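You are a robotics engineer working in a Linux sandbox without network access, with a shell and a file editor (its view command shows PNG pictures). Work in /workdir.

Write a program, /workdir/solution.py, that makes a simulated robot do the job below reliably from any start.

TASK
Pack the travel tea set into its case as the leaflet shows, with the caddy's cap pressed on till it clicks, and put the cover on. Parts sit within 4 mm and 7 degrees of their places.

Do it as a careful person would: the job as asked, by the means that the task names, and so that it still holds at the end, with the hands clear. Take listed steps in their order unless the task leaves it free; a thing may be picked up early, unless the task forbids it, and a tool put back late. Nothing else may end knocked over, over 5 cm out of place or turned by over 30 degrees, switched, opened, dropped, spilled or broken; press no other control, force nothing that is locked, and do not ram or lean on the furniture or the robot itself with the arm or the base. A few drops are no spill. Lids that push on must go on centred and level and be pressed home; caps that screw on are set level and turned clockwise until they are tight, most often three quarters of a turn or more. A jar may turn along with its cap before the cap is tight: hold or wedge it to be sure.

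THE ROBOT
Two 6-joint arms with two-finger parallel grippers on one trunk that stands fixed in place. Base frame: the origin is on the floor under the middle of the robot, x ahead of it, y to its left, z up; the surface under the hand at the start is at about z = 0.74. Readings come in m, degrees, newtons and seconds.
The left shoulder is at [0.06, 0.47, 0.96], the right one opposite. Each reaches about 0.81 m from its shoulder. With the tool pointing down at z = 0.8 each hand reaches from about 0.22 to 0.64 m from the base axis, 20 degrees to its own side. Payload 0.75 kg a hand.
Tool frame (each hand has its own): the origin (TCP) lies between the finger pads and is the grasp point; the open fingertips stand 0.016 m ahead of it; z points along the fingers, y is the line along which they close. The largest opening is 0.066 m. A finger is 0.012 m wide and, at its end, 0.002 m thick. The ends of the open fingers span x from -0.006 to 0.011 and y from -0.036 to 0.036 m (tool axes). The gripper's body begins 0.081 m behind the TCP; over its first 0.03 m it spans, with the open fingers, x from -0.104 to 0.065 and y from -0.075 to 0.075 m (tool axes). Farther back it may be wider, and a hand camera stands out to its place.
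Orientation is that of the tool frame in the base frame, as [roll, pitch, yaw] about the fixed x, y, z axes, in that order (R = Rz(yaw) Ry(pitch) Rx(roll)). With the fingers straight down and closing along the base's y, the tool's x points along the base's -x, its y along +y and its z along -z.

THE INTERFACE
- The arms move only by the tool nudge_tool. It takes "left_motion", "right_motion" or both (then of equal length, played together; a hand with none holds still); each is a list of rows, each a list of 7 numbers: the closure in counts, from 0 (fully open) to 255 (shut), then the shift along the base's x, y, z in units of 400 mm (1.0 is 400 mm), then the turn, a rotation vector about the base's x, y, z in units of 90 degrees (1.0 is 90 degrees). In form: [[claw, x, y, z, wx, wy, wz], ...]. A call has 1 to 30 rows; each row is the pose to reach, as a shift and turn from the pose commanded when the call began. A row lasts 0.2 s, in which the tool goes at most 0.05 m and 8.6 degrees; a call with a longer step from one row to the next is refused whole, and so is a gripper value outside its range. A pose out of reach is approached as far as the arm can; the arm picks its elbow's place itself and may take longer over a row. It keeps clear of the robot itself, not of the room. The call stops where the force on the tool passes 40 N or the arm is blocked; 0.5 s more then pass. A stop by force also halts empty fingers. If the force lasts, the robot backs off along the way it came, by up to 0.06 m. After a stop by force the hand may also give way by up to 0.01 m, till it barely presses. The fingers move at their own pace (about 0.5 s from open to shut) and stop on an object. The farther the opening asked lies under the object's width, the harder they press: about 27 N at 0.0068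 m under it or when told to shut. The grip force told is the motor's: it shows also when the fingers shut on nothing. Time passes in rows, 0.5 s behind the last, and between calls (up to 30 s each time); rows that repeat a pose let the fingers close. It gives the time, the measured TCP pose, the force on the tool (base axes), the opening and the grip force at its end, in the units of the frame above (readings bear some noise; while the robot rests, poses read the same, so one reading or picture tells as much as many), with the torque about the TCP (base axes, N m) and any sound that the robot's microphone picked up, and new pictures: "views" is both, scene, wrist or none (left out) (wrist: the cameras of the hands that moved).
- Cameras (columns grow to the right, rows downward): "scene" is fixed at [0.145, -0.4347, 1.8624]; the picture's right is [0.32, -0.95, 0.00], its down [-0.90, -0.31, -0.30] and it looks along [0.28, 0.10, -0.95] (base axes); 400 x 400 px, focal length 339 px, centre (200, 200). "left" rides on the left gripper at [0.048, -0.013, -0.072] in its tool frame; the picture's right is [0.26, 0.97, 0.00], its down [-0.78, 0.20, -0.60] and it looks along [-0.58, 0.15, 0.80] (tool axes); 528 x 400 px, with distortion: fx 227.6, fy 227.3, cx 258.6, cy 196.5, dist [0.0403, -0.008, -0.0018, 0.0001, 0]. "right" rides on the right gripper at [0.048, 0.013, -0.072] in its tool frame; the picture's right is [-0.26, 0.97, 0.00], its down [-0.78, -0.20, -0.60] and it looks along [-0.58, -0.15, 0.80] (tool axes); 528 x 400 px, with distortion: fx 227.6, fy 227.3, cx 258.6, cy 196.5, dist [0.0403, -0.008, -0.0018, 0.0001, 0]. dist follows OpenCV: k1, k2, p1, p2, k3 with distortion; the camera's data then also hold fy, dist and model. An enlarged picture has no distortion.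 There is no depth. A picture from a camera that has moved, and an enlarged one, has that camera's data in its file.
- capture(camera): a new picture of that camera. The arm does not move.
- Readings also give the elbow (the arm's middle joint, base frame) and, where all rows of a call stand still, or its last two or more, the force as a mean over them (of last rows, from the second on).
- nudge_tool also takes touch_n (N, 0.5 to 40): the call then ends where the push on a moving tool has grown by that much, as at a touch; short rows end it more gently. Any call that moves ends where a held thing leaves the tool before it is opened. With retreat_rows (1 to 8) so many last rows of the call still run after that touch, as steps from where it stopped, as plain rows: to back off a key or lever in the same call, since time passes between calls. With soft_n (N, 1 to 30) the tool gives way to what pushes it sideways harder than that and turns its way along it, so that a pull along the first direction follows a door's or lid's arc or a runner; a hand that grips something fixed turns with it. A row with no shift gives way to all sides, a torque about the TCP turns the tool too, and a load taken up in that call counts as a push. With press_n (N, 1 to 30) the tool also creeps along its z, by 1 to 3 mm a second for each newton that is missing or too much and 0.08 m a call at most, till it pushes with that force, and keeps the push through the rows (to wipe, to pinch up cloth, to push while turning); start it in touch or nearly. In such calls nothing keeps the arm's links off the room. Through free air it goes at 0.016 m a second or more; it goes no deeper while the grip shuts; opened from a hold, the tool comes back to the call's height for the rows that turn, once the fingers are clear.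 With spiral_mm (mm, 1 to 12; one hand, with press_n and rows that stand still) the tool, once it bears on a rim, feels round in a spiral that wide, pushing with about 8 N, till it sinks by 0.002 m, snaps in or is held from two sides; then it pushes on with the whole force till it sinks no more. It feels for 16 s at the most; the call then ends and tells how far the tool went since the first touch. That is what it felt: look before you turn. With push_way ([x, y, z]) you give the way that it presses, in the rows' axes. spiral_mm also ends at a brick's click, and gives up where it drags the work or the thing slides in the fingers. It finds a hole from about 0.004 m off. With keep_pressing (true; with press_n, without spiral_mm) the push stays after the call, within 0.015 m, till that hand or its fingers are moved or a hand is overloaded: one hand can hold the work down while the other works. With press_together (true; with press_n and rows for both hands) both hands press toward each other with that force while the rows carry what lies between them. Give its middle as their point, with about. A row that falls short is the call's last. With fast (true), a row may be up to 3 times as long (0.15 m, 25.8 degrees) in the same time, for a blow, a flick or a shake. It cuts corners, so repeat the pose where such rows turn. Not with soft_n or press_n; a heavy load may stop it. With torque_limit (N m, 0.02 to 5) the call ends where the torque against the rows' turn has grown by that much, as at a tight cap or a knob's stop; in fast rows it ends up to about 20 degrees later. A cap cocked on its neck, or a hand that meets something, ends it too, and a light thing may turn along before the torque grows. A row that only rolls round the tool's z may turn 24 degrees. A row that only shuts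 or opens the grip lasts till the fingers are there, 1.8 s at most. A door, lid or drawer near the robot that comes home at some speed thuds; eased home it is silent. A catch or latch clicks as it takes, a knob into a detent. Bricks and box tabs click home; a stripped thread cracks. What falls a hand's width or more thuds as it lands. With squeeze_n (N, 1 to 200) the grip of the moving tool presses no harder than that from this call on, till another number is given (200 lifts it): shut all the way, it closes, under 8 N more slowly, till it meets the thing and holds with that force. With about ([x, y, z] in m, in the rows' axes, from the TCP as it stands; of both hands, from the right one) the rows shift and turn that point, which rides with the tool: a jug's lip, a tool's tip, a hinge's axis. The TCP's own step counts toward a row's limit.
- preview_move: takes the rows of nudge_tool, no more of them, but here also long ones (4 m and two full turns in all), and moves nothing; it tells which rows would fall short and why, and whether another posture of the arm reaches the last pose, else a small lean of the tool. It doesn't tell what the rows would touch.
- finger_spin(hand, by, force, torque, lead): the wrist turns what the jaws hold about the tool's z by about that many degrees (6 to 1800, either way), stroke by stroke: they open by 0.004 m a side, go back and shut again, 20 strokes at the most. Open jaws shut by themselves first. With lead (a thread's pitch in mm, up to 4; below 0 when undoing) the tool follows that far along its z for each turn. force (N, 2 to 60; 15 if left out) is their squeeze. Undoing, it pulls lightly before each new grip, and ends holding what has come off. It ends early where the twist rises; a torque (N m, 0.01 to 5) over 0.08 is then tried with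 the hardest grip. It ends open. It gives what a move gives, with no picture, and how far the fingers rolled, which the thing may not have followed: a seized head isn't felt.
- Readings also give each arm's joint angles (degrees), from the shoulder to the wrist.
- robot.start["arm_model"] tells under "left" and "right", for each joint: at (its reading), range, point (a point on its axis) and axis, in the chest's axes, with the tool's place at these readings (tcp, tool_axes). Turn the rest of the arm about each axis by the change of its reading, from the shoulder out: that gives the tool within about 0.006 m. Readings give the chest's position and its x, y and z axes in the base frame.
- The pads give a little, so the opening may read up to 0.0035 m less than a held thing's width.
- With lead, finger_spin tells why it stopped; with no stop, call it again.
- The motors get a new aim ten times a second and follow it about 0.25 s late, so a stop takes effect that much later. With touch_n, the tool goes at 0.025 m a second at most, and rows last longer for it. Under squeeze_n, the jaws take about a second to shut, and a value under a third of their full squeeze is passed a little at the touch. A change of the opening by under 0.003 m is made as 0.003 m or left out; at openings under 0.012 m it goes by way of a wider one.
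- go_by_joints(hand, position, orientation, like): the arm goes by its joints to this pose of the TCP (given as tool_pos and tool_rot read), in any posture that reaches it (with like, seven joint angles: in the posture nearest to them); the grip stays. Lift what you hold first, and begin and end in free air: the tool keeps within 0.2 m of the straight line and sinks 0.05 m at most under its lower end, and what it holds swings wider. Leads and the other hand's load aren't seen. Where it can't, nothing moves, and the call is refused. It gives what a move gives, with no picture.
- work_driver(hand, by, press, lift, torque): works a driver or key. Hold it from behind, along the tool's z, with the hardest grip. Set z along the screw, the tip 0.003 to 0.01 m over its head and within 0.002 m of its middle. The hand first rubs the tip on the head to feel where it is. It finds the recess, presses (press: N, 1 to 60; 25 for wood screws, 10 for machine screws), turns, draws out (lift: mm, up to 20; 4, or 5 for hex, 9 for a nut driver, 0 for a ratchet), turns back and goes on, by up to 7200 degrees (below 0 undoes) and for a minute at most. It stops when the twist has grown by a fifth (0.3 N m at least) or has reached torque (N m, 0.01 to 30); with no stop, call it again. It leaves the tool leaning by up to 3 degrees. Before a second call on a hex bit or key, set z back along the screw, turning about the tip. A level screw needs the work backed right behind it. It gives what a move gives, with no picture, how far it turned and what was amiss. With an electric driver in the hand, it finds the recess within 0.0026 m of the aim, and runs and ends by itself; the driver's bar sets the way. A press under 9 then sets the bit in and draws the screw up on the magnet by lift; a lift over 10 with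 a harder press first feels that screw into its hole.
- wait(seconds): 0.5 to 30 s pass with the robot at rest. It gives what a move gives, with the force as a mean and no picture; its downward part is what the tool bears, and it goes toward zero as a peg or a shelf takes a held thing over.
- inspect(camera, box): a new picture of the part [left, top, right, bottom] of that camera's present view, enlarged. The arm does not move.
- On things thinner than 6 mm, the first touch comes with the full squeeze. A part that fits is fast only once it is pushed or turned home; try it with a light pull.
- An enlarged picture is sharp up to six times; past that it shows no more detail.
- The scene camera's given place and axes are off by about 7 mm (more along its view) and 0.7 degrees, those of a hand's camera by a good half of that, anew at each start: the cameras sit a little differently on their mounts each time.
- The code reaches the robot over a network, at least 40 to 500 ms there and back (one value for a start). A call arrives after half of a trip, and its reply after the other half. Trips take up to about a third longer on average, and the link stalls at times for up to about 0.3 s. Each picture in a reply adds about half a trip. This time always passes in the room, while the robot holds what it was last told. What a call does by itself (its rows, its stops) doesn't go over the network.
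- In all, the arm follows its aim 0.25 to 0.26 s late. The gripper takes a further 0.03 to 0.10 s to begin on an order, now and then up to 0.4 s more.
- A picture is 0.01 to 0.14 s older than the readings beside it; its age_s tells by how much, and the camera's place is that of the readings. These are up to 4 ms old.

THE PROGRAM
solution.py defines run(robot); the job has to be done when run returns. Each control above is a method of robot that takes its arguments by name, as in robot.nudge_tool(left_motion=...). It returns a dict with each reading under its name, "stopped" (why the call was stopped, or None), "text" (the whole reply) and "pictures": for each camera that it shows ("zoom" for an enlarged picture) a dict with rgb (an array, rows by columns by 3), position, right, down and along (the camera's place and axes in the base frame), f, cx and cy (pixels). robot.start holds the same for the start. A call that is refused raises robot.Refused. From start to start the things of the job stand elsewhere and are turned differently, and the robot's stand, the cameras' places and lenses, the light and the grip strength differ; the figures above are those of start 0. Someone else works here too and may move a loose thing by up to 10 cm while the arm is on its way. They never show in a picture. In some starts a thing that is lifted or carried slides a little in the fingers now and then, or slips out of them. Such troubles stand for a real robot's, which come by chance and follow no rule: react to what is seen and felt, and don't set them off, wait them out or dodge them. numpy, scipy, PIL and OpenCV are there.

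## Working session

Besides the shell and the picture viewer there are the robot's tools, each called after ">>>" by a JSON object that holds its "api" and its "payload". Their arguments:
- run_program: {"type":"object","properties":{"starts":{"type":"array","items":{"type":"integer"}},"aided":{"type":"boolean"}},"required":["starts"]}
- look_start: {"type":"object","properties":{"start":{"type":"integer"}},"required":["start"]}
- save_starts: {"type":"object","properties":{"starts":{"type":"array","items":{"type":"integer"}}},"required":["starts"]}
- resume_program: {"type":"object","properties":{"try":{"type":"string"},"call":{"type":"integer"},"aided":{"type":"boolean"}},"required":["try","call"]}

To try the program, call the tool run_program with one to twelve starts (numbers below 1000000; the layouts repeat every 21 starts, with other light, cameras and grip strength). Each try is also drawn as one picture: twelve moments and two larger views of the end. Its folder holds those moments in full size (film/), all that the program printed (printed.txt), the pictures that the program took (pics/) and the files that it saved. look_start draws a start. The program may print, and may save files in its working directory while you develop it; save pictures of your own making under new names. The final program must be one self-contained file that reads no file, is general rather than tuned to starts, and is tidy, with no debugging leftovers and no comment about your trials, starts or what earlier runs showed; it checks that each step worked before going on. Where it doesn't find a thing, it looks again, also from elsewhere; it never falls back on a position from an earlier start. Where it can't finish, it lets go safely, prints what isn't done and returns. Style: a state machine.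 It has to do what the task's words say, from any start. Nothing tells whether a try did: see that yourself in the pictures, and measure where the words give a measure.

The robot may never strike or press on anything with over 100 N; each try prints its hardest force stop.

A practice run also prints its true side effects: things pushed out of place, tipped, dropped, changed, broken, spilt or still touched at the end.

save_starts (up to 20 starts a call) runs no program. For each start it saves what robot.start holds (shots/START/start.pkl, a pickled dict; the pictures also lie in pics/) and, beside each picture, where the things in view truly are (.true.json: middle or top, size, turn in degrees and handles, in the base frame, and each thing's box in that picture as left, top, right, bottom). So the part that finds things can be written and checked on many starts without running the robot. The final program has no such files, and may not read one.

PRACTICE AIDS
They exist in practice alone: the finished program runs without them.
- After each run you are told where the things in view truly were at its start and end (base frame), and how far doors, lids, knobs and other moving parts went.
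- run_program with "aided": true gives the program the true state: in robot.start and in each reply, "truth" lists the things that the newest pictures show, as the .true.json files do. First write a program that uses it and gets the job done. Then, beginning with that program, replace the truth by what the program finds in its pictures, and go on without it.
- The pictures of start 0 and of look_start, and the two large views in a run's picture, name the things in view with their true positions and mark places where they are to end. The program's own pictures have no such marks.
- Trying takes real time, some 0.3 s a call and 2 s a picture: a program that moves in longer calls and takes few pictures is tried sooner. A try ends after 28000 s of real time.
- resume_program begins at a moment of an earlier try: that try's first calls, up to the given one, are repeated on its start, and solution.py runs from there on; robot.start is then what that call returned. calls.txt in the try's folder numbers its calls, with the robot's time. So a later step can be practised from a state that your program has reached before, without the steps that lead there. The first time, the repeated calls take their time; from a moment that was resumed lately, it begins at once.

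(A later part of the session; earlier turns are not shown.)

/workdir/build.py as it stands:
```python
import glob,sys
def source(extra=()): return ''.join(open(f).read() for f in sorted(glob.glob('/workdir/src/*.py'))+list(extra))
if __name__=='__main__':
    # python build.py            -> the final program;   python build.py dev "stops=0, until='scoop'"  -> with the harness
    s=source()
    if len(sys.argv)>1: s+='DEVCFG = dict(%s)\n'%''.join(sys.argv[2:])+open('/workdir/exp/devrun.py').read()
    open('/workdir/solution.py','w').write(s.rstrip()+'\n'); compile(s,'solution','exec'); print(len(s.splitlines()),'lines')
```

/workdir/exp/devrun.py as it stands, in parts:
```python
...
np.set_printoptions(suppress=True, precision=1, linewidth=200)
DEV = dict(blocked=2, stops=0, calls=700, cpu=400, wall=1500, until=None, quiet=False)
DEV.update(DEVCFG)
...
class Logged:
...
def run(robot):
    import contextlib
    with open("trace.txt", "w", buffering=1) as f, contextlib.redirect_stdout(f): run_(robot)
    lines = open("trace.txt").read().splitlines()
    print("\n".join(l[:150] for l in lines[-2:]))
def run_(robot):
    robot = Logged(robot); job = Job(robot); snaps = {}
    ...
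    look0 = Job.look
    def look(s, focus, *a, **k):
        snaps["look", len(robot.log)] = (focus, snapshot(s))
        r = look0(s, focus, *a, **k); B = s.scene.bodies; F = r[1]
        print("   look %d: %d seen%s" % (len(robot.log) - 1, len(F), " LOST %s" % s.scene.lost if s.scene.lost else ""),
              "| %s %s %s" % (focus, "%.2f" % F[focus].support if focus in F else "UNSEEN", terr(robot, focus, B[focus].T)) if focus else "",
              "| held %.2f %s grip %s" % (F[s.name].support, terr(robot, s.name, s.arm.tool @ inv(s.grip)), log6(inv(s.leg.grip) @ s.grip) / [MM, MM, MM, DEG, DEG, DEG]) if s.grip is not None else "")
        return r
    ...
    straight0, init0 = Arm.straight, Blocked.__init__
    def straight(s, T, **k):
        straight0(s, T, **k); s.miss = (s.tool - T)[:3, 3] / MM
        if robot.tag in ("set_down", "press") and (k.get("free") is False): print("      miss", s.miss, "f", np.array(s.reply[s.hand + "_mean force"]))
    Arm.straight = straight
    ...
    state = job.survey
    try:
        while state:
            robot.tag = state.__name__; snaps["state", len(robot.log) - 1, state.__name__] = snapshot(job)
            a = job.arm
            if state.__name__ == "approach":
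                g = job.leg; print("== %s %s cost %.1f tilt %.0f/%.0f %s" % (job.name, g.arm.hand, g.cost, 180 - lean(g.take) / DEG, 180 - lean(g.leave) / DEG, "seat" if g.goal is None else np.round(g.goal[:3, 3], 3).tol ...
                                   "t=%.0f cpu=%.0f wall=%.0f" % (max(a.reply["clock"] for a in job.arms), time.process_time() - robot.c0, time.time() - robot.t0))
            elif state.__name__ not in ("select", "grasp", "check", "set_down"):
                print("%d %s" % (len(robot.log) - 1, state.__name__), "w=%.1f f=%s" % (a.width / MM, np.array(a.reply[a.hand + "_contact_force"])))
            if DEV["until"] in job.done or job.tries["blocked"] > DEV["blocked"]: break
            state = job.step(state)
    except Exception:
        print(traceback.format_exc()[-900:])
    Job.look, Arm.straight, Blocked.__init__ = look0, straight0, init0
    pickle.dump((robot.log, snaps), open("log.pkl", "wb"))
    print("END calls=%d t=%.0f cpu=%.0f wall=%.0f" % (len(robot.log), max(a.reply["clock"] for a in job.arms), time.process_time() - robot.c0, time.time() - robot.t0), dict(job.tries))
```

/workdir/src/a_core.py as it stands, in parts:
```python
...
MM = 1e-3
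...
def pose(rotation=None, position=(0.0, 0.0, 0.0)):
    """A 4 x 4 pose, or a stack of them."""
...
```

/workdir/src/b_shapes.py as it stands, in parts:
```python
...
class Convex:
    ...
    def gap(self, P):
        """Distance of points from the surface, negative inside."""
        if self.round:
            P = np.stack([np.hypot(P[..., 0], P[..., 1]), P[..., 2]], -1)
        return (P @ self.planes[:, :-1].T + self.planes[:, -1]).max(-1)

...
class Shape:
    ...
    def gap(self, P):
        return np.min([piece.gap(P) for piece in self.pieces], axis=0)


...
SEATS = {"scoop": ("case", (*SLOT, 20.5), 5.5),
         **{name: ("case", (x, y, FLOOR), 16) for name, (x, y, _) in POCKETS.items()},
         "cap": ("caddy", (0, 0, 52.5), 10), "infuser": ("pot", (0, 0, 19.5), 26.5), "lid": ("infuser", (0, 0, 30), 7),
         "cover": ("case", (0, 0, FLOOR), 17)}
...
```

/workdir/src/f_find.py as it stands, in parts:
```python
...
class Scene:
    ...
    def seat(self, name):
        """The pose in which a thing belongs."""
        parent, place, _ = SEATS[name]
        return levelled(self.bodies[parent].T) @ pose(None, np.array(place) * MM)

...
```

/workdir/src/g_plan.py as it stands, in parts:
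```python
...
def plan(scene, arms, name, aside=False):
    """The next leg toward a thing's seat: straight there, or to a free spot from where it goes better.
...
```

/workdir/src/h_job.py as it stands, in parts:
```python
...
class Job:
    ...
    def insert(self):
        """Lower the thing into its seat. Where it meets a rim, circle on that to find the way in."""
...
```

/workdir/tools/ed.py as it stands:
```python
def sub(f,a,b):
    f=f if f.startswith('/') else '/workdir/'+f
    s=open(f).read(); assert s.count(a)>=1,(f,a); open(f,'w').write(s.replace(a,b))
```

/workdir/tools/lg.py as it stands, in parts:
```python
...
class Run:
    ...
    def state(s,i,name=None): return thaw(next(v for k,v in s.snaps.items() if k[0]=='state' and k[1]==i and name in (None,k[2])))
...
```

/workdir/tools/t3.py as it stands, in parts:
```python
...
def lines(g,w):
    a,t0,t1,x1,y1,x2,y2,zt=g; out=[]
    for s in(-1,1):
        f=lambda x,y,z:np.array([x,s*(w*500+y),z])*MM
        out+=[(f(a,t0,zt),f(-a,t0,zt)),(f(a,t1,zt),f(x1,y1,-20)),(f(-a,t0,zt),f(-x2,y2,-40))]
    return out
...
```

```bash
cd /workdir && cat src/c_view.py src/d_map.py
```

```text
# ---------------------------------------------------------------- pictures and edge fitting

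GAMMA, CLOSE_BY = 2.2, 0.15


def camera_pose(picture):
    u, _, v = np.linalg.svd(np.stack([picture["right"], picture["down"], picture["along"]], 1))
    return pose(u @ v, picture["position"])


def read(image, uv):
    if uv.ndim == 2:
        return read(image, uv[None])[0]
    uv = uv.astype(np.float32)
    return cv2.remap(image, uv[..., 0], uv[..., 1], cv2.INTER_LINEAR)


class Shot:
    """A hand camera's picture, with the joint readings and the opening that go with it."""

    def __init__(self, arm, picture):
        self.arm, self.fingers, self.play, self.cached = arm, fingers(arm.width), np.zeros(6), (None, None)
        self.q = joints(arm.given_base, camera_pose(picture) @ inv(arm.given_mount))
        self.focal = np.float32([picture["f"], picture["fy"]])
        self.centre = np.float32([picture["cx"], picture["cy"]]) - 0.5
        self.distortion = np.float32(picture["dist"])
        self.light = cv2.GaussianBlur(picture["rgb"].astype(np.float32) ** GAMMA, (0, 0), 0.7)
        self.colour, self.paints = np.log(self.light ** (1 / GAMMA) + 12) @ TINTS, {}
        self.open = np.zeros(self.light.shape[:2], np.uint8)
        self.open[2:-2, 2:-2] = 255

    @property
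    def tool(self):
        q = self.q + self.arm.offset + self.play
        key = q.tobytes() + self.arm.base.tobytes()
        if key != self.cached[0]:
            self.cached = key, chain(self.arm.base, q)[0]
        return self.cached[1]

    @property
    def camera(self):
        return self.tool @ self.arm.mount

    def mask(self, shape, T):
        """Leave out the pixels that a shape hides, and return them."""
        mask = np.zeros_like(self.open)
        for piece in shape.pieces:
            hull = cv2.convexHull(self.pixels(apply(inv(self.camera) @ T, piece.points)).astype(np.float32))
            cv2.fillConvexPoly(mask, np.round(hull).astype(np.int32), 255)
        self.open[cv2.dilate(mask, np.ones((7, 7))) > 0] = 0
        return mask

    def mask_fingers(self):
        """Leave out the fingers, and take their grey as the colour reference."""
        inside = self.colour[cv2.erode(self.mask(self.fingers, self.tool), np.ones((9, 9))) > 0]
        self.colour -= np.median(inside[inside[:, 0] <= np.percentile(inside[:, 0], 75)], axis=0)

    def painted(self, paints):
        """A picture of how well each pixel fits any of some paints (0 to 255)."""
        for name in set(paints) - set(self.paints):
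            off = np.square((self.colour - PAINTS[name][:3]) / PAINTS[name][3:]) @ np.float32([1, 1, 1]) / 7
            self.paints[name] = (255 / (1 + off * off * off)).astype(np.uint8)
        return functools.reduce(np.maximum, (self.paints[name] for name in paints))

    def pixels(self, P):
        """Pixel places of points given in the camera's frame."""
        depth = np.maximum(P[..., 2], MM)
        x, y = np.clip(P[..., 0] / depth, -9, 9), np.clip(P[..., 1] / depth, -9, 9)
        k1, k2, p1, p2, k3 = self.distortion
        r = np.minimum(x * x + y * y, 3.0)
        gain = 1 + r * (k1 + r * (k2 + r * k3)) + 2 * p1 * y + 2 * p2 * x
        return np.stack([x * gain + p2 * r, y * gain + p1 * r], -1) * self.focal + self.centre

    def shows(self, points):
        """Which points of the room lie in the open part of the picture."""
        uv = self.pixels(apply(inv(self.camera), points)).round().astype(int)
        return self.open[np.clip(uv[..., 1], 0, len(self.open) - 1), np.clip(uv[..., 0], 0, len(self.open[0]) - 1)] > 0

    def samples(self, shape, T, others):
        """A shape's visible drawn edges, and its silhouettes where they keep clear of those."""
        camera, fallen = self.camera, lean(T) > 35 * DEG
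        seen, eye = inv(camera) @ T, apply(inv(T), camera[:3, 3])
        parts = [lip(shape.fine, eye) if fallen or norm(eye - shape.middle) < CLOSE_BY else shape.edges]
        for piece, count, low, high in shape.outlines:
            P, tangents = piece.outline(eye, count)
            parts.append(np.c_[P, tangents, np.zeros(count)][fallen | (P[:, 2] > low * MM) & (P[:, 2] < high * MM)])
        rows = np.concatenate(parts)
        some = np.flatnonzero(self.shows(apply(T, rows[:, :3])))
        some = some[~hidden(camera[:3, 3], apply(T, rows[some, :3]), [Body("", shape.walls, T)], -0.6 * MM)]
        P, drawn = apply(seen, rows[some, :3]), some < len(parts[0])
        uv = self.pixels(P)
        apart = norm(uv[:, None] - uv[drawn], axis=2).min(1, initial=np.inf)
        rows = rows[some[drawn | (apart > 3 + 0.4 / np.maximum(P[:, 2], 0.05))]]
        return rows[~hidden(camera[:3, 3], apply(T, rows[:, :3]), others, 1.5 * MM)]

    def edges(self, shape, T, others):
        """A shape's visible edge samples: pixel, normal, band half width, and slope by pose."""
        rows = self.samples(shape, T, others)
        T = inv(self.camera) @ T
        P = apply(T, rows[:, :3])
        uv = self.pixels(P)
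        tangent = unit(self.pixels(P + 1e-4 * rows[:, 3:6] @ T[:3, :3].T) - uv)
        normal = np.stack([tangent[:, 1], -tangent[:, 0]], 1)
        slope = np.stack([((self.pixels(P + 1e-5 * T[:3, k]) - uv) * normal).sum(1) / 1e-5 for k in range(3)], 1)
        return uv, normal, rows[:, 6] * norm(slope, axis=1), np.c_[slope, np.cross(rows[:, :3], slope)]

    def response(self, uv, normal, band, offsets):
        """How much like an edge, or like a bright band, the picture is along each normal."""
        tangent = normal[:, None, ::-1] * [-1, 1]
        at = uv[:, None] + offsets[:, None] * normal[:, None]

        def colours(by):
            there = at + by[:, None, None] * normal[:, None]
            return sum(read(self.light, there + k * tangent) for k in (-1, 0, 1)) / 3

        reach = np.where(band > 0, band * 1.3 + 1.2, 1.0)
        before, after = colours(-reach), colours(reach)
        level = GAMMA * ((before + after).mean(1, keepdims=True) / 2 + 16 ** GAMMA)
        strength = norm((after - before) / level, axis=2)
        strength[(band[:, None] < 0) & ((after - before).sum(2) > 0)] *= 0.2
        if (band > 0).any():
            middle = (colours(-0.4 * band) + colours(0.4 * band)) / 2
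            rise, fall = (np.maximum((middle - side) / level @ np.float32([0.3, 0.45, 0.75]), 0) for side in (before, after))
            strength = np.where(band[:, None] > 0, np.minimum(rise, fall) + 0.3 * np.sqrt(rise * fall), strength)
        sides = reach[:, None, None] * normal[:, None]
        return strength * (read(self.open, at - sides) > 250) * (read(self.open, at + sides) > 250)


def hidden(eye, P, bodies, margin):
    """Which points lie behind any of the bodies, grown by a margin, as seen from an eye."""
    result = np.zeros(len(P), bool)
    far = norm(P - eye, axis=1)
    rays = (P - eye) / far[:, None]
    for body in bodies:
        middle = body.middle - eye
        nearest = rays @ middle
        half = np.sqrt(np.maximum((body.shape.size + 3 * MM) ** 2 - (middle @ middle - nearest ** 2), 0))
        end = np.minimum(nearest + half, far - (MM if margin < 0 else 5 * MM))
        some = np.flatnonzero((half > 0) & (end > nearest - half) & ~result)
        if len(some):
            at = end[some, None] - np.linspace(0, 1, 16) ** 1.7 * (end - nearest + half)[some, None]
            result[some] = body.gap(eye + rays[some, None] * at[..., None]).min(1) < margin
    return result


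class Fit:
    """A shape's pose from the edges in some shots, searched within sigma of a start pose.

    sigma is in the shape's own axes, or in those of a pivot. information is the weight of the
    result and support the share of edges that agree with it.
    """

    DRAWS = np.random.default_rng(0).normal(size=(600, 6)) * np.linspace(0, 1.3, 600)[:, None] ** 0.5

    def __init__(self, shots, shape, start, sigma, others=(), pivot=None):
        self.T, self.information, self.support, self.count = start, np.zeros((6, 6)), 0.0, 0
        self.root = frame_twists(start if pivot is None else pivot, start) * sigma
        for search in (2.2, 0.7, 0.0, 0.0):
            seen = [(shot, shot.edges(shape, self.T, others)) for shot in shots]
            seen = [(shot, edges) for shot, edges in seen if len(edges[0]) > 7]
            self.count = sum(len(edges[0]) for _, edges in seen)
            if self.count < 12:
                self.support = 0.0
                return
            J = np.concatenate([edges[3] for _, edges in seen])
            width = np.clip(search * np.percentile(norm(J @ self.root, axis=1), 80), 3.0, 30.0)
            offsets = np.arange(-np.ceil(width) - 1, np.ceil(width) + 1.1, 0.5)
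            strength = np.concatenate([shot.response(*edges[:3], offsets) for shot, edges in seen]).astype(np.float32)
            x = self._search(strength, offsets, J, self.root * search / 2.2) if width > 3.0 else np.zeros(6)
            self.T = self.T @ exp6(self._refine(strength, offsets, J, log6(inv(start) @ self.T), x))

    def _search(self, strength, offsets, J, root):
        """The small pose change that lays the most samples on edges, by random search."""
        centre, every = np.zeros(6), np.arange(len(J))
        for scale in (1.0, 0.45, 0.2):
            merit = cv2.GaussianBlur(strength / (strength + 0.15), (0, 1), sigmaX=max(1.0, 0.33 * offsets[-1] * scale))
            trials = centre + self.DRAWS * scale
            index = np.clip(np.round((trials @ (J @ root).T - offsets[0]) * 2).astype(int), 0, len(offsets) - 1)
            centre = trials[(merit[every, index].mean(1) - 0.001 * (trials ** 2).sum(1)).argmax()]
        return root @ centre

    def _refine(self, strength, offsets, J, strayed, x):
        """Robust least squares on the nearest strong edge of each sample."""
        a, b, c = strength[:, :-2], strength[:, 1:-1], strength[:, 2:]
        peak = np.where((b >= a) & (b > c) & (b > 0.04) & (a > 0) & (c > 0), b / (b + 0.15), 0.0)
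        place = offsets[1:-1] + 0.25 * np.clip((a - c) / np.minimum(a - 2 * b + c, -1e-6), -1, 1)
        stiffness, every = inv(self.root @ self.root.T), np.arange(len(J))
        blur = np.hypot(0.9, 0.3 * MM * norm(J[:, :3], axis=1))[:, None]
        place, J = place / blur, J / blur
        for tolerance in np.geomspace(max(1.5, offsets[-1] / 5), 1.2, 5):
            miss = place - (J @ x)[:, None]
            best = (peak ** 2 * np.exp(-0.5 * (miss / (1.5 * tolerance)) ** 2)).argmax(1)
            miss, found = miss[every, best], peak[every, best]
            weight = min(1.0, 60 / len(J)) / 0.5 ** 2 * found / (1 + (miss / tolerance) ** 2) ** 2
            self.information = J.T @ (J * weight[:, None])
            x = x + np.linalg.solve(self.information + stiffness, J.T @ (weight * miss) - stiffness @ (strayed + x))
        self.support = float(np.mean(np.minimum(found / 0.4, 1) * np.exp(-0.5 * miss ** 2)))
        return x


def agreement(shots, patch, poses, others):
    """For each pose, the share of a patch's visible points that show its paint."""
    points, normals, paints, poses = np.float32(patch[0]), np.float32(patch[1]), patch[2], np.float32(poses)
    P, N = apply(poses, points), normals @ np.swapaxes(poses[:, :3, :3], 1, 2)
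    middles, size = P.mean(1), norm(points - points.mean(0), axis=1).max()
    agreed, seen = np.zeros((2, len(poses)))
    for shot in shots:
        camera = shot.camera.astype(np.float32)
        C = (middles - camera[:3, 3]) @ camera[:3, :3]
        some = np.flatnonzero((np.abs(C[:, :2]) < C[:, 2:] * [1.2, 0.9] + 1.5 * size).all(1))
        if len(some):
            rays = P[some] - camera[:3, 3]
            far = np.einsum("ijk,ijk->ij", rays, rays)
            facing = -np.einsum("ijk,ijk->ij", rays, N[some]) / np.sqrt(far)
            uv = shot.pixels((rays.reshape(-1, 3) @ camera[:3, :3]).reshape(rays.shape))
            weight = (read(shot.open, uv) > 250) * np.clip(3 * facing - 0.3, 0, 1) / (0.3 + far / 0.09)
            if others and weight.any():
                weight[weight > 0] *= ~hidden(camera[:3, 3], P[some][weight > 0], others, 1.5 * MM)
            agreed[some] += (weight * read(shot.painted(paints), uv)).mean(1) / 255
            seen[some] += weight.mean(1)
    return (agreed + 0.02) / (seen + 0.08)


def likeness(shots, patches, poses, others=()):
    """For each pose, how well the colours in the shots agree with some patches (0 to 1).
    Of many poses, only the better ones are tried on the later patches."""
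    score, left = np.ones(len(poses)), np.arange(len(poses))
    for patch in patches:
        left = left[np.argsort(-score[left])[:max(300, len(left) // 5)]] if patch is not patches[0] else left
        for chunk in np.array_split(left, len(left) // 8000 + 1):
            score[chunk] *= agreement(shots, patch, poses[chunk], others) + 0.05
    result = np.zeros(len(poses))
    result[left] = score[left] ** (1 / len(patches)) - 0.05
    return result


# ---------------------------------------------------------------- the map and the arms' calibration

JOINT_DOUBT = np.array([1.5, 0.7, 0.7, 3.5, 2.0, 2.0]) * DEG
MOUNT_DOUBT = spread(3.5, 0.45, rise=6.0)
BASE_DOUBT = np.array([5 * MM, 3 * MM, 2.5 * MM, 0.25 * DEG, 0.25 * DEG, 0.25 * DEG])
PLAY_DOUBT = np.array([0.05, 0.07, 0.08, 0.15, 0.15, 0.15]) * DEG
MODEL_DOUBT = spread(0.25, 0.15)


def sighting(shot, body, fit):
    """What a fit tells: a body's pose (or, for None, the hand's own) in the camera's frame, and its weight."""
    information = inv(inv(fit.information + 1e-3 * np.eye(6)) + np.diag(MODEL_DOUBT ** 2))
    return shot, body, inv(shot.camera) @ fit.T, information


class Map:
    """A filter over the arms' joint offsets, camera mounts and bases, and the bodies' poses.
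    Each of these is a key (owner, attribute) with six numbers of doubt."""

    def __init__(self, arms):
        self.mean, self.doubt = {}, np.zeros((0, 0))
        for arm in arms:
            for part, sigma in (("offset", JOINT_DOUBT), ("mount", MOUNT_DOUBT), ("base", BASE_DOUBT)):
                self.assume(arm, sigma, part)

    def assume(self, owner, sigma, part="T"):
        """Forget what was known of a key, and take its present value to be right within sigma."""
        self.mean[owner, part] = getattr(owner, part)
        self.doubt = np.pad(self.doubt, (0, 6 * len(self.mean) - len(self.doubt)))
        slot = 6 * list(self.mean).index((owner, part)) + np.arange(6)
        self.doubt[slot], self.doubt[:, slot] = 0.0, 0.0
        self.doubt[slot, slot] = sigma ** 2

    def loosen(self, body, sigma):
        """Allow for a body having moved by about sigma."""
        slot = 6 * list(self.mean).index((body, "T")) + np.arange(6)
        self.doubt[slot, slot] += sigma ** 2

    def solve(self, sightings, keep=False):
        """Robust least squares over some sightings. Only with keep do they count from now on."""
        shots = list(dict.fromkeys(entry[0] for entry in sightings))
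        mean = {**self.mean, **{(shot, "play"): np.zeros(6) for shot in shots}}
        slot = {key: 6 * i + np.arange(6) for i, key in enumerate(mean)}
        prior = block_diag(inv(self.doubt), *[np.diag(PLAY_DOUBT ** -2.0)] * len(shots))
        for _ in range(3):
            strayed = [log6(inv(value) @ getattr(*key)) if value.ndim == 2 else getattr(*key) - value
                       for key, value in mean.items()]
            H, g = prior.copy(), prior @ np.concatenate(strayed)
            chains = {shot: chain(shot.arm.base, shot.q + shot.arm.offset + shot.play) for shot in shots}
            for shot, body, seen, information in sightings:
                arm, (tool, axes, points) = shot.arm, chains[shot]
                camera, T = tool @ arm.mount, tool if body is None else body.T
                J = {(arm, "mount"): -frame_twists(camera, T)}
                if body is not None:
                    J[arm, "offset"] = J[shot, "play"] = -twists(axes, points, T)
                    J[arm, "base"], J[body, "T"] = -frame_twists(arm.base, T), np.eye(6)
                index, J = np.concatenate([slot[key] for key in J]), np.hstack(list(J.values()))
                error = log6(inv(camera @ seen) @ T)
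                weight = information / np.sqrt(1 + error @ information @ error / 12)
                H[np.ix_(index, index)] += J.T @ weight @ J
                g[index] += J.T @ weight @ error
            for key, step in zip(mean, -np.linalg.solve(H, g).reshape(-1, 6)):
                value = getattr(*key)
                setattr(*key, value @ exp6(step) if value.ndim == 2 else value + step)
        if keep:
            self.mean = {key: getattr(*key) for key in self.mean}
            self.doubt = inv(H)[:len(self.doubt), :len(self.doubt)]
```

```bash
cd /workdir/tools && for f in dev.py d1.py p1.py lg.py ed.py h1.py; do echo "#### $f"; cat $f; done
```

```text
#### dev.py
import sys,pickle,glob,time; sys.path[:0]=['/workdir','/workdir/tools']
import build
open('/workdir/tools/sol.py','w').write(build.source())
from sol import *
import sol
from mont import mont,save
np.set_printoptions(suppress=True,linewidth=170,precision=2)
def loadlog(run): return pickle.load(open(sorted(glob.glob(f'/workdir/runs/{run}*/log.pkl'))[0],'rb'))
def dots(v,pts,im=None,col=(255,0,255),S=2):
    if im is None: im=cv2.resize(v.rgb,None,fx=S,fy=S,interpolation=cv2.INTER_CUBIC)
    for u in pts: cv2.circle(im,tuple(int(x) for x in np.round((u+.5)*S-.5)),1,col,-1)
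    return im
def logs(): return sorted(glob.glob('/workdir/runs/010*')+glob.glob('/workdir/runs/015*'))
def survey(d):
    log=pickle.load(open(d+'/log.pkl','rb'))
    class R: start=log[0]['out']
    arms={h:Arm(R,h) for h in HANDS}; shots=[]; tr={}
    for e in log:
        for t in e['out'].get('truth') or []:
            tr.setdefault((t['name'],tuple(np.round(t['centre'],2))),t)
        if e['name']=='nudge_tool':
            for a in arms.values(): a.reply=e['out']
        if e['name']=='capture' and e['args']['camera'] in HANDS:
            h=e['args']['camera']; shots.append(Shot(arms[h],e["out"]["pictures"][h])); shots[-1].rgb=e["out"]["pictures"][h]["rgb"]
    return arms,shots,list(tr.values())
def draw(s,bodies,S=1.5,im=None,col=(255,0,255)):
    if im is None: im=cv2.resize(s.rgb,None,fx=S,fy=S,interpolation=cv2.INTER_CUBIC)
    for b in bodies:
        e=s.edges(b.shape,b.T,[o for o in bodies if o is not b])[0] if len(b.shape.edges) or b.shape.outlines else np.concatenate([s.pixels(apply(inv(s.camera)@b.T,p[0])) for p in b.shape.patches])
        for u in e: cv2.circle(im,tuple(int(x) for x in np.round((u+.5)*S-.5)),int(S>2.5 or len(b.shape.edges)+len(b.shape.outlines)==0),col,-1)
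    return im
NAMES={'fitted tea case':'case','clay brewing pot':'pot','sharing pitcher':'pitcher','sealed travel caddy':'caddy','steel infuser':'infuser','clay pot lid':'lid','bamboo tea scoop':'scoop','bamboo case cover':'cover','travel caddy cap':'cap','tea ware board':'board','bamboo washing basket':'basket','travel tea set leaflet':'leaflet'}
def shape_of(n): return PARTS.get(n) or dict(case=CASE,cover=COVER,board=BOARD,basket=BASKET,leaflet=LEAFLET)[n]
def tbodies(tr):
    out={}; cups=['green cup','blue cup','white cup','black cup']
    for t in tr:
        n=NAMES.get(t['name']) or (cups.pop(0) if t['name']=='tasting cup' and cups else None)
        if not n or n in out: continue
        b=Body(n,shape_of(n),pose(turn(2,(t['yaw']+(90 if n in('basket','leaflet') else 0))*DEG),np.array(t['centre'])-[0,0,t['size'][2]/2])); b.tilt=t['tilt']; b.centre=np.array(t['centre']); b.half=t['size'][2]/2
        if b.tilt==0: b.T[2,3]=t['foot_top_z'][0]
        out[n]=b
    return out
def fit_fingers(M,s):
    f=max((Fit([s],s.fingers,s.camera@inv(m),spread(6,.45)) for m in (s.arm.mount,s.arm.given_mount)),key=lambda f:f.support)
    if f.support>.75: f.information=f.information*.2; M.add(s,None,f); M.solve(2)
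    return f.support
def calibrated(d):
    arms,shots,tr=survey(d); B=tbodies(tr); A,P,T=pickle.load(open('/workdir/out/tcal.pkl','rb'))[d]
    for h in HANDS: arms[h].offset,arms[h].mount,arms[h].base=A[h]
    for s,p in zip(shots,P): s.play=p; s.mask_fingers()
    for n,b in B.items(): b.T=T[n]
    return arms,shots,B
#### d1.py
from dev import *
from multiprocessing import Pool
def report(S,B):
    o=''; E={}
    # align on the case and board
    P=[(S.bodies[n].middle,B[n].centre) for n in PARTS if n in S.bodies and n in B]; off=np.median([a-b for a,b in P],0) if P else np.zeros(3)
    o+=f'off{(off*1e3).round(0)} '
    for n in SHAPES:
        if n not in S.bodies: o+=f' {n}:MISSING'; continue
        b=S.bodies[n]; sc=getattr(b,'score',1)
        if n not in B: o+=f' {n[:3]}?{sc:.2f}'; continue
        e=norm(b.middle-B[n].centre-off)*1e3; dt=lean(b.T)/DEG-B[n].tilt; dy=0 if b.shape.round else ((heading(b.T)-heading(B[n].T))/DEG+90)%180-90
        if n=='case': dy=((heading(b.T)-heading(B[n].T))/DEG+180)%360-180
        o+=f' {n[:3]}{sc*100:.0f}/{e:.0f}'+(f'(t{B[n].tilt:.0f}{dt:+.0f})' if abs(dt)>2 or B[n].tilt else '')+(f'(y{dy:+.0f})' if abs(dy)>2 else '')
    return o
def one(d):
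    arms,shots,tr=survey(d); B=tbodies(tr); t0=time.time(); S=Scene(list(arms.values())); S.survey(shots)
    return d[-2:]+' %.0fs '%(time.time()-t0)+report(S,B)
if __name__=='__main__':
    L=[d for d in logs() if len(sys.argv)<2 or d[-2:] in sys.argv[1:]]
    for o in Pool(2).imap(one,L): print(o,flush=True)
#### p1.py
from d2 import *
def scenes():
    out={}
    for k,d in L.items(): S,shots,B=cached(d); out[int(k)%21]=(S,[shots[0].arm,shots[-1].arm])
    for i in range(21):
        if i in out: continue
        st=pickle.load(open(f'../shots/{i}/start.pkl','rb'))
        class R: start=st
        arms=[Arm(R,h) for h in HANDS]; S=Scene(arms); tr=[]
        import json
        for f in sorted(glob.glob(f'../shots/{i}/**/*scene*.true.json',recursive=True)):
            j=json.load(open(f)); tr+=j if isinstance(j,list) else j.get('things',j)
        S.bodies=tbodies(tr); out[i]=(S,arms)
    return out
def one(a):
    i,(S,arms)=a; o=f'{i:2d} '; t0=time.time()
    for n,(par,at,ent) in SEATS.items():
        if n not in S.bodies or par not in S.bodies: o+=f' {n[:3]}?'; continue
        goal=S.bodies[par].T@pose(None,np.array(at)*MM); o+=f' {n[:3]}:'
        for _ in range(3):
            g=plan(S,arms,n,goal)
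            if g is None: o+='NONE'; break
            o+=f'{g.arm.hand[0].upper()}{(np.pi-lean(g.take))/DEG:.0f}/{(np.pi-lean(g.leave))/DEG:.0f}'+(f'[{g.cost:.0f}]' if g.cost>6 else '')
            if g.goal is None: break
            S.bodies[n].T=g.goal
        S.bodies[n].T=goal
    return o+' %.0fs'%(time.time()-t0)
if __name__=='__main__':
    A=scenes()
    for v in A.values():
        for a in v[1]: a.robot=None; a.reply=None
    for o in Pool(2).imap(one,[e for e in sorted(A.items()) if len(sys.argv)<2 or str(e[0]) in sys.argv[1:]]): print(o,flush=True)
#### lg.py
import sys,pickle,glob,io,json,os; from dev import *
def rundir(run): return sorted(glob.glob(f'/workdir/runs/{run}*'))[0]
def load(run): return pickle.load(open(rundir(run)+'/log.pkl','rb'))
def thaw(data):
    class U(pickle.Unpickler):
        def find_class(s,m,n): return Exception if n=='Refused' else super().find_class(m,n)
        def persistent_load(s,k):
            a,b=k.split(':'); return SHAPES.get(b) if a=='shape' else getattr(sol,b) if a=='class' else None
    return U(io.BytesIO(data)).load()
class Run:
    def __init__(s,run):
        s.dir=rundir(run); s.log,s.snaps=load(run)
        fs=sorted(glob.glob(s.dir+'/pics/*.png'),key=lambda f:int(os.path.basename(f).split('_')[0]))
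        fs=[f for f in fs if not os.path.basename(f).startswith('000')]
        s.files=dict(zip([i for i,e in enumerate(s.log) if e['name']=='capture'],fs))
    def picture(s,i):
        p=dict(list(s.log[i]['out']['pictures'].values())[0]); p['rgb']=cv2.imread(s.files[i])[...,::-1].copy(); return p
    def look(s,i):
        "job before look i, its focus, and the (masked) shot"
        focus,data=s.snaps['look',i]; job=thaw(data); p=s.picture(i); shot=Shot(job.arm,p); shot.rgb=p['rgb']; shot.play=job.arm.play.copy(); shot.mask_fingers()
        return job,focus,shot
    def state(s,i,name=None): return thaw(next(v for k,v in s.snaps.items() if k[0]=='state' and k[1]==i and name in (None,k[2])))
    def truth(s,i): return s.log[i]['out'].get('truth')
def crop(shot,bodies,box=None,S=2.0,others=()):
    im=cv2.resize(shot.rgb,None,fx=S,fy=S,interpolation=cv2.INTER_CUBIC); im=np.uint8(255*(im/255.)**.8)
    for k,b in enumerate(bodies):
        for u in shot.edges(b.shape,b.T,others)[0]: cv2.circle(im,tuple(int(x) for x in np.round((u+.5)*S-.5)),1,[(255,0,255),(0,255,255),(0,255,0)][k%3],-1)
    return im if box is None else im[int(box[1]*S):int(box[3]*S),int(box[0]*S):int(box[2]*S)]
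if __name__=='__main__':
    log,snaps=load(sys.argv[1]); a,b=int(sys.argv[2]),int(sys.argv[3])
    for i in range(a,min(b+1,len(log))):
        e=log[i]; o=e['out']
        if e['name']!='nudge_tool': print(i,e['name'],e['tag']); continue
        h='left' if 'left_motion' in e['args'] else 'right'; r=np.array(e['args'][h+'_motion'])
        print(i,e['tag'][:8],h[0],len(r),'d',(r[-1,1:4]*400).round(0),(r[-1,4:]*90).round(0),'p',(np.array(o[h+'_tool_pos'])*1e3).round(1),'q',np.array(o[h+'_joint angles'])[[0,1,3,4,5,6]].round(0),'f',np.array(o[h+'_contact_force']).round(0),'w%.1f'%(o[h+'_grip_width']*1e3),'STOP' if o['stopped'] else '',o.get('heard',''))
#### ed.py
def sub(f,a,b):
    f=f if f.startswith('/') else '/workdir/'+f
    s=open(f).read(); assert s.count(a)>=1,(f,a); open(f,'w').write(s.replace(a,b))
#### h1.py
from opt import *
runs=[r for r in sys.argv[1:]] or R18
for n in ('scoop','cup','pot','pitcher','caddy','cap','infuser','lid','cover'):
    E=anchor([e for e in entries(n,runs) if e['held']]); rows=[]; t0=time.time(); odd=[]
    for e in E:
        j=e['job']; f,sl=in_hand(e['shot'],e['name'],j.grasped)
        d=(apply(f.T,SHAPES[e['name']].middle*[0,0,1])-e['c'])/MM if e['c'] is not None else np.full(3,np.nan)
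        dt=lean(f.T)/DEG-e['truth']['tilt'] if e['truth'] else np.nan
        rows.append([f.support,norm(d[:2]),abs(d[2]),abs(dt)])
        if sl or norm(d)>2 or abs(dt)>2.5 or f.support<.7: odd.append('%s/%d s%.2f %s d%s dt%.0f'%(e['run'][-2:],e['i'],f.support,'SLID' if sl else '',d.round(1),dt))
    print(n,len(E),'median',np.nanmedian(rows,0),'min support %.2f'%np.min(rows,0)[0],'%.2fs'%((time.time()-t0)/len(E))); print('    '+'\n    '.join(odd))
```

```bash
cd /workdir && python - <<'EOF'
import sys; sys.path.insert(0,'tools')
from ed import sub
f='exp/devrun.py'
sub(f,"DEV = dict(blocked=2, stops=0, calls=700, cpu=400, wall=1500, until=None, quiet=False)","DEV = dict(blocked=6, stops=2, calls=1000, cpu=500, wall=2400, until=None, quiet=False)")
sub(f,"def look(s, focus, *a, **k):","def look(s, focus=None, *a, **k):")
sub(f,'''"| held %.2f %s grip %s" % (F[s.name].support, terr''','''"| held %.2f %s grip %s" % (F[s.name].support if s.name in F else -1, terr''')
sub(f,'''    def straight(s, T, **k):
        straight0(s, T, **k); s.miss = (s.tool - T)[:3, 3] / MM
        if robot.tag in ("set_down", "press") and (k.get("free") is False): print("      miss", s.miss, "f", np.array(s.reply[s.hand + "_mean force"]))''',
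'''    def straight(s, T, *a, **k):
        straight0(s, T, *a, **k); s.miss = (s.tool - T)[:3, 3] / MM
        if robot.tag in ("set_down", "press", "insert"): print("      %d miss" % (len(robot.log) - 1), s.miss, "f", np.array(s.reply[s.hand + "_contact_force"]), "gap %.1f" % (job.gap() / MM) if job.grip is not None else "")''')
sub(f,'''elif state.__name__ not in ("select", "grasp", "check", "set_down"):
                print("%d %s" % (len(robot.log) - 1, state.__name__),''','''elif state.__name__ not in ("select", "grasp", "check"):
                print("%d %s %s" % (len(robot.log) - 1, state.__name__, job.name),''')
sub(f,'''time.time() - robot.t0), dict(job.tries))''','''time.time() - robot.t0), "left:", [n for n in SEATS if n not in job.done], {k: v for k, v in job.tries.items() if k not in SEATS and k != "survey" and v or v > 2})''')
sub(f,'''print("\\n".join(l[:150] for l in lines[-2:]))''','''print("\\n".join(l[:250] for l in lines[-2:]))''')
sub('tools/p1.py',"g=plan(S,arms,n,goal)","g=plan(S,arms,n)")
sub('tools/p1.py',"goal=S.bodies[par].T@pose(None,np.array(at)*MM);","goal=S.seat(n);")
EOF
cd tools; cat d2.py; (time python d1.py 21 37) 2>&1 | tail
```

```text
# survey once, cache the scene
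from d1 import *
def one(d):
    arms,shots,tr=survey(d); B=tbodies(tr); S=Scene(list(arms.values())); S.survey(shots)
    return d,({h:(a.offset,a.mount,a.base) for h,a in arms.items()},[s.play for s in shots],{n:b.T for n,b in S.bodies.items()})
def cached(d):
    arms,shots,tr=survey(d); B=tbodies(tr); A,P,T=pickle.load(open('../out/scal.pkl','rb'))[d]; S=Scene(list(arms.values()))
    for h in HANDS: arms[h].offset,arms[h].mount,arms[h].base=A[h]
    for s,p in zip(shots,P): s.play=p; s.mask_fingers()
    for n,t in T.items(): S.bodies[n]=Body(n,SHAPES[n],t)
    return S,shots,B
L={d[-2:]:d for d in logs()}
if __name__=='__main__': pickle.dump(dict(Pool(2).map(one,logs())),open('../out/scal.pkl','wb'))
21 39s off[ 5. -3. -0.]  cas100/4 boa100/0 cov100/8 bas100/33 lea?1.00 sco100/2 gre100/1 blu100/2 whi100/2 bla100/1 pot100/3 pit100/2 cad100/3 cap100/1 inf100/1 lid100/2
37 64s off[ 6. -0. -0.]  cas100/2 boa100/1 cov100/3 bas100/34(y+2) lea100/2 sco100/5(t42+125)(y+8) gre100/1 blu100/1 whi100/2 bla100/1 pot100/1 pit100/1 cad100/1 cap100/1 inf100/1 lid100/1

real	1m5.256s
user	1m56.461s
sys	0m0.992s
```

```bash
cd /workdir && python build.py dev ""
```

```text
1862 lines
```

>>> {"api": "run_program", "payload": {"starts": [0,1,3,16], "aided": true}}

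```text
start 0: the program ran to its end; ended at 1104 s after 522 calls; force stops 0; side effects: none; picture: runs/019_start0/film.png
truly, at the start (base frame, m): fitted tea case middle [0.482, -0.362, 0.753], turned -105.0 degrees; clay brewing pot middle [0.676, 0.064, 0.763], turned 24.0 degrees; sharing pitcher middle [0.581, 0.1, 0.778], turned -126.0 degrees; sealed travel caddy middle [0.598, -0.131, 0.779], turned 46.0 degrees; tasting cup middle [0.433, -0.103, 0.765], turned 92.0 degrees; tasting cup middle [0.42, 0.062, 0.765], turned -90.0 degrees; tasting cup middle [0.313, -0.139, 0.765], turned -67.0 degrees; tasting cup middle [0.42, -0.03, 0.765], turned -90.0 degrees; steel infuser middle [0.5, -0.122, 0.766], turned -90.0 degrees; clay pot lid middle [0.5, 0.062, 0.761], turned -90.0 degrees; bamboo tea scoop middle [0.323, 0.012, 0.755], turned -25.0 degrees; bamboo case cover middle [0.473, -0.697, 0.8], turned 178.0 degrees; travel caddy cap middle [0.497, -0.012, 0.756], turned -4.0 degrees; tea ware board middle [0.46, -0.03, 0.744], turned -90.0 degrees; checked towel middle [0.394, 0.3, 0.762], its own corners [[0.302, 0.399, 0.771], [0.302, 0.193, 0.774], [0.489, 0.206, 0.746], [0.5, 0.417, 0.746]], 36% lying open; bamboo washing basket middle [0.5, 0.3, 0.777], turned -90.0 degrees
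truly, at the end (base frame, m): fitted tea case middle [0.482, -0.362, 0.753], turned -105.0 degrees; clay brewing pot middle [0.549, -0.29, 0.773], turned -131.0 degrees; sharing pitcher middle [0.526, -0.379, 0.78], turned -169.0 degrees; sealed travel caddy middle [0.504, -0.463, 0.781], turned 3.0 degrees; tasting cup middle [0.483, -0.258, 0.767], turned 94.0 degrees; tasting cup middle [0.468, -0.323, 0.767], turned -156.0 degrees; tasting cup middle [0.45, -0.389, 0.767], turned -98.0 degrees; tasting cup middle [0.432, -0.454, 0.767], turned -139.0 degrees; steel infuser middle [0.55, -0.291, 0.788], turned -111.0 degrees; clay pot lid middle [0.5, 0.062, 0.761], turned -90.0 degrees; bamboo tea scoop middle [0.415, -0.345, 0.768], turned 75.0 degrees; bamboo case cover middle [0.473, -0.697, 0.8], turned 178.0 degrees; travel caddy cap middle [0.504, -0.463, 0.81], turned -80.0 degrees
520 finish case w=66.0 f=[9.4 6.8 1.7]
END calls=523 t=1104 cpu=233 wall=883 left: ['lid', 'cover'] {('search', 'pot'): 2, 'pitcher': 3, ('search', 'case'): 6, 'blocked': 1}

start 1: the program ran to its end; ended at 1088 s after 614 calls; force stops 0; side effects: none; picture: runs/019_start1/film.png
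truly, at the start (base frame, m): fitted tea case middle [0.495, -0.157, 0.753], turned -91.0 degrees; clay brewing pot middle [0.678, 0.139, 0.763], turned 75.0 degrees; sharing pitcher middle [0.58, 0.262, 0.778], turned -90.0 degrees; sealed travel caddy middle [0.675, 0.254, 0.771], turned 175.0 degrees; tasting cup middle [0.348, 0.188, 0.765], turned 116.0 degrees; tasting cup middle [0.42, 0.262, 0.765], turned -90.0 degrees; tasting cup middle [0.343, 0.006, 0.76], turned -150.0 degrees; tasting cup middle [0.499, 0.198, 0.765], turned -89.0 degrees; steel infuser middle [0.5, 0.078, 0.766], turned -90.0 degrees; clay pot lid middle [0.5, 0.262, 0.761], turned -90.0 degrees; bamboo tea scoop middle [0.314, 0.113, 0.755], turned 13.0 degrees; bamboo case cover middle [0.44, -0.528, 0.8], turned -120.0 degrees; travel caddy cap middle [0.564, 0.177, 0.756], turned 79.0 degrees; tea ware board middle [0.46, 0.17, 0.744], turned -90.0 degrees
truly, at the end (base frame, m): fitted tea case middle [0.495, -0.157, 0.753], turned -91.0 degrees; clay brewing pot middle [0.544, -0.071, 0.773], turned 65.0 degrees; sharing pitcher middle [0.541, -0.164, 0.78], turned -130.0 degrees; sealed travel caddy middle [0.54, -0.25, 0.781], turned 105.0 degrees; tasting cup middle [0.473, -0.056, 0.767], turned 159.0 degrees; tasting cup middle [0.471, -0.123, 0.767], turned -144.0 degrees; tasting cup middle [0.471, -0.191, 0.767], turned 93.0 degrees; tasting cup middle [0.469, -0.26, 0.767], turned -145.0 degrees; steel infuser middle [0.5, 0.077, 0.766], turned -91.0 degrees; clay pot lid middle [0.5, 0.262, 0.761], turned -90.0 degrees; bamboo tea scoop middle [0.423, -0.157, 0.768], turned 89.0 degrees; bamboo case cover middle [0.44, -0.528, 0.8], turned -120.0 degrees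; travel caddy cap middle [0.54, -0.25, 0.81], turned 10.0 degrees; checked towel middle [0.394, 0.5, 0.762], its own corners [[0.302, 0.599, 0.771], [0.302, 0.393, 0.774], [0.489, 0.406, 0.746], [0.5, 0.617, 0.746]], 36% lying open; bamboo washing basket middle [0.5, 0.5, 0.777], turned -90.0 degrees; red t-shirt middle [0.599, 0.508, 0.783], its own corners (two of the hem, then the upper outer ends) [[0.518, 0.519, 0.747], [0.607, 0.534, 0.746], [0.618, 0.407, 0.746], [0.545, 0.583, 0.747]], the middle of its top edge [0.687, 0.447, 0.747], 16% lying open
612 finish case w=66.0 f=[9.7 6.5 2.1]
END calls=615 t=1088 cpu=97 wall=727 left: ['infuser', 'lid', 'cover'] {('retry', 'infuser'): 1, ('search', 'case'): 6}

start 3: the program ran to its end; ended at 1443 s after 792 calls; force stops 0; side effects: none; picture: runs/019_start3/film.png
truly, at the start (base frame, m): fitted tea case middle [0.567, -0.213, 0.753], turned -89.0 degrees; clay brewing pot middle [0.64, 0.062, 0.771], turned -141.0 degrees; sharing pitcher middle [0.63, 0.212, 0.778], turned -90.0 degrees; sealed travel caddy middle [0.724, 0.216, 0.771], turned -85.0 degrees; tasting cup middle [0.47, 0.028, 0.765], turned -90.0 degrees; tasting cup middle [0.47, 0.212, 0.765], turned -90.0 degrees; tasting cup middle [0.388, -0.034, 0.761], turned -163.0 degrees; tasting cup middle [0.48, 0.11, 0.765], turned -72.0 degrees; steel infuser middle [0.55, 0.028, 0.766], turned -90.0 degrees; clay pot lid middle [0.55, 0.212, 0.761], turned -90.0 degrees; bamboo tea scoop middle [0.412, 0.133, 0.755], turned -91.0 degrees; bamboo case cover middle [0.492, -0.561, 0.8], turned 129.0 degrees; travel caddy cap middle [0.55, 0.12, 0.756], turned -90.0 degrees; tea ware board middle [0.51, 0.12,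 0.744], turned -90.0 degrees; checked towel middle [0.444, 0.45, 0.762], its own corners [[0.352, 0.549, 0.771], [0.352, 0.343, 0.774], [0.539, 0.356, 0.746], [0.55, 0.567, 0.746]], 36% lying open
truly, at the end (base frame, m): fitted tea case middle [0.567, -0.213, 0.753], turned -89.0 degrees; clay brewing pot middle [0.612, -0.124, 0.773], turned 126.0 degrees; sharing pitcher middle [0.616, -0.216, 0.78], turned 175.0 degrees; sealed travel caddy middle [0.615, -0.305, 0.781], turned 96.0 degrees; tasting cup middle [0.54, -0.111, 0.767], turned -104.0 degrees; tasting cup middle [0.542, -0.179, 0.767], turned -131.0 degrees; tasting cup middle [0.543, -0.248, 0.767], turned 80.0 degrees; tasting cup middle [0.544, -0.316, 0.767], turned -97.0 degrees; steel infuser middle [0.55, 0.027, 0.766], turned -90.0 degrees; clay pot lid middle [0.55, 0.212, 0.761], turned -90.0 degrees; bamboo tea scoop middle [0.494, -0.215, 0.768], turned -89.0 degrees; bamboo case cover middle [0.492, -0.561, 0.8], turned 129.0 degrees; travel caddy cap middle [0.615, -0.305, 0.81], turned -69.0 degrees; checked towel middle [0.444, 0.45, 0.762], its own corners [[0.352, 0.549, 0.771], [0.352, 0.343, 0.774], [0.539, 0.356, 0.746], [0.55, 0.567, 0.746]], 36% lying open; bamboo washing basket middle [0.55, 0.45, 0.777], turned -90.0 degrees
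790 finish case w=65.9 f=[9.4 8.6 1. ]
END calls=793 t=1443 cpu=102 wall=964 left: ['infuser', 'lid', 'cover'] {'blue cup': 3, 'cap': 3, ('retry', 'cap'): 3, ('retry', 'infuser'): 1, ('search', 'case'): 6}

start 16: the program ran to its end; ended at 380 s after 139 calls; force stops 0; side effects: none; picture: runs/019_start16/film.png
truly, at the start (base frame, m): fitted tea case middle [0.479, -0.276, 0.753], turned -99.0 degrees; clay brewing pot middle [0.659, 0.071, 0.763], turned -121.0 degrees; sharing pitcher middle [0.609, 0.176, 0.778], turned 135.0 degrees; sealed travel caddy middle [0.58, -0.022, 0.779], turned -90.0 degrees; tasting cup middle [0.409, -0.05, 0.765], turned -49.0 degrees; tasting cup middle [0.42, 0.162, 0.765], turned -90.0 degrees; tasting cup middle [0.322, -0.066, 0.765], turned -151.0 degrees; tasting cup middle [0.393, 0.089, 0.765], turned -130.0 degrees; steel infuser middle [0.5, -0.022, 0.766], turned -90.0 degrees; clay pot lid middle [0.5, 0.162, 0.761], turned -90.0 degrees; bamboo tea scoop middle [0.282, 0.071, 0.749], turned 83.0 degrees; bamboo case cover middle [0.515, -0.625, 0.8], turned -165.0 degrees; travel caddy cap middle [0.5, 0.07, 0.756], turned -90.0 degrees; tea ware board middle [0.46, 0.07, 0.744], turned -90.0 degrees
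truly, at the end (base frame, m): fitted tea case middle [0.479, -0.276, 0.753], turned -99.0 degrees; clay brewing pot middle [0.659, 0.071, 0.763], turned -121.0 degrees; sharing pitcher middle [0.609, 0.176, 0.778], turned 135.0 degrees; sealed travel caddy middle [0.58, -0.022, 0.779], turned -90.0 degrees; tasting cup middle [0.409, -0.05, 0.765], turned -49.0 degrees; tasting cup middle [0.42, 0.162, 0.765], turned -90.0 degrees; tasting cup middle [0.322, -0.066, 0.765], turned -151.0 degrees; tasting cup middle [0.35, 0.005, 0.765], turned -139.0 degrees; steel infuser middle [0.5, -0.022, 0.766], turned -90.0 degrees; clay pot lid middle [0.5, 0.162, 0.761], turned -90.0 degrees; bamboo tea scoop middle [0.282, 0.071, 0.749], turned 83.0 degrees; bamboo case cover middle [0.515, -0.625, 0.8], turned -165.0 degrees; travel caddy cap middle [0.5, 0.07, 0.756], turned -90.0 degrees; checked towel middle [0.394, 0.4, 0.762], its own corners [[0.302, 0.499, 0.771], [0.302, 0.293, 0.774], [0.489, 0.306, 0.746], [0.5, 0.517, 0.746]], 36% lying open
136 finish scoop w=58.2 f=[ 1.2 -1.1 -4.7]
END calls=140 t=379 cpu=97 wall=312 left: ['scoop', 'green cup', 'blue cup', 'white cup', 'black cup', 'pot', 'pitcher', 'caddy', 'cap', 'infuser', 'lid', 'cover'] {'scoop': 7, 'room': 7, ('search', 'scoop'): 6}
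```

```bash
cd /workdir; grep -n -A45 "== infuser" runs/019_start1/trace.txt | cut -c1-190 | tail -50
```

```text
231:== infuser right cost 2.6 tilt 34/33 seat t=772 cpu=77 wall=542
232-   look 460: 2 seen | infuser 0.83 [-0.2  2.7  0. ] tilt 1/0 
233-   look 462: 2 seen | infuser 0.89 [-0.4  2.9  0. ] tilt 1/0 
234-465 carry infuser w=52.4 f=[ -8.8 -11.8   2.9]
235-   look 467: 3 seen  | held 0.89 [0.1 3.6 0.4] tilt 0/1 grip [-0.3  0.2 -1.4  0.4 -0.2 -0.2]
236-469 line_up infuser w=52.4 f=[12.8 11.8 -2.9]
237-   look 470: 1 seen | pot UNSEEN [ 1.6  0.6 -0.3] tilt 1/0 | held 0.82 [ 0.6  2.6 -1.1] tilt 0/1 grip [-0.3  0.2 -1.4  0.4 -0.2 -0.2]
238-470 retry infuser w=52.4 f=[12.8 11.8 -2.9]
239-470 carry infuser w=52.4 f=[12.8 11.8 -2.9]
240-   look 472: 1 seen LOST {'case'}  | held 0.82 [ 1.4  2.3 -1. ] tilt 1/1 grip [ 0. -0. -0.  0.  0. -0.]
241-473 line_up infuser w=52.4 f=[-14.8 -18.9  -0.4]
242-   look 474: 2 seen LOST {'case'}  | held 0.90 [-0.3  3.   0.7] tilt 1/0 grip [-0.   0.  -0.1  0.  -0.  -0. ]
243-   look 476: 2 seen LOST {'case'}  | held 0.82 [ 0.   3.6 -0.3] tilt 1/0 grip [ 0.   0.  -0.2  0.1  0.1 -0. ]
244-476 set_down infuser w=52.4 f=[ 0.1 -0.6  3.6]
245-      477 miss [-0.   0.2  1.3] f [-12.9 -17.4   3.3] gap 7.4
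246-      478 miss [0.  0.5 1.8] f [2.4 2.9 3.5] gap 0.3
247-478 release infuser w=52.4 f=[2.4 2.9 3.5]
248-   look 482: 2 seen LOST {'case'} | infuser 0.81 [-1.2  1.7  0.5] tilt 0/0 
249-482 search case w=66.0 f=[12.3 15.  -3.9]
250-   look 485: 0 seen LOST {'case'}  
251-   look 487: 1 seen LOST {'case'}  
252-   look 489: 1 seen LOST {'case'}  
253-489 search case w=66.0 f=[-10.7  -5.2  -1.6]
254-   look 495: 1 seen LOST {'case'}  
255-   look 497: 1 seen LOST {'case'}  
256-   look 499: 2 seen LOST {'case'}  
257-   look 501: 2 seen LOST {'case'}  
258-   look 504: 2 seen LOST {'case'}  
259-   look 506: 1 seen LOST {'case'}  
260-   look 508: 2 seen LOST {'case'}  
261-   look 512: 1 seen LOST {'case'}  
262-   look 514: 1 seen LOST {'case'}  
263-   look 516: 1 seen LOST {'case'}  
264-   look 518: 1 seen LOST {'case'}  
265-   look 520: 2 seen LOST {'case'}  
266-   look 522: 1 seen LOST {'case'}  
267-   look 524: 1 seen LOST {'case'}  
268-   look 526: 0 seen LOST {'case'}  
269-526 search case w=66.0 f=[9.8 7.6 1.1]
270-   look 529: 0 seen LOST {'case'}  
271-   look 531: 1 seen LOST {'case'}  
272-   look 533: 1 seen LOST {'case'}  
273-533 search case w=66.0 f=[-11.4  -6.   -1.7]
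274-   look 538: 1 seen LOST {'case'}  
275-   look 540: 1 seen LOST {'case'}  
276-   look 542: 2 seen LOST {'case'}  
```

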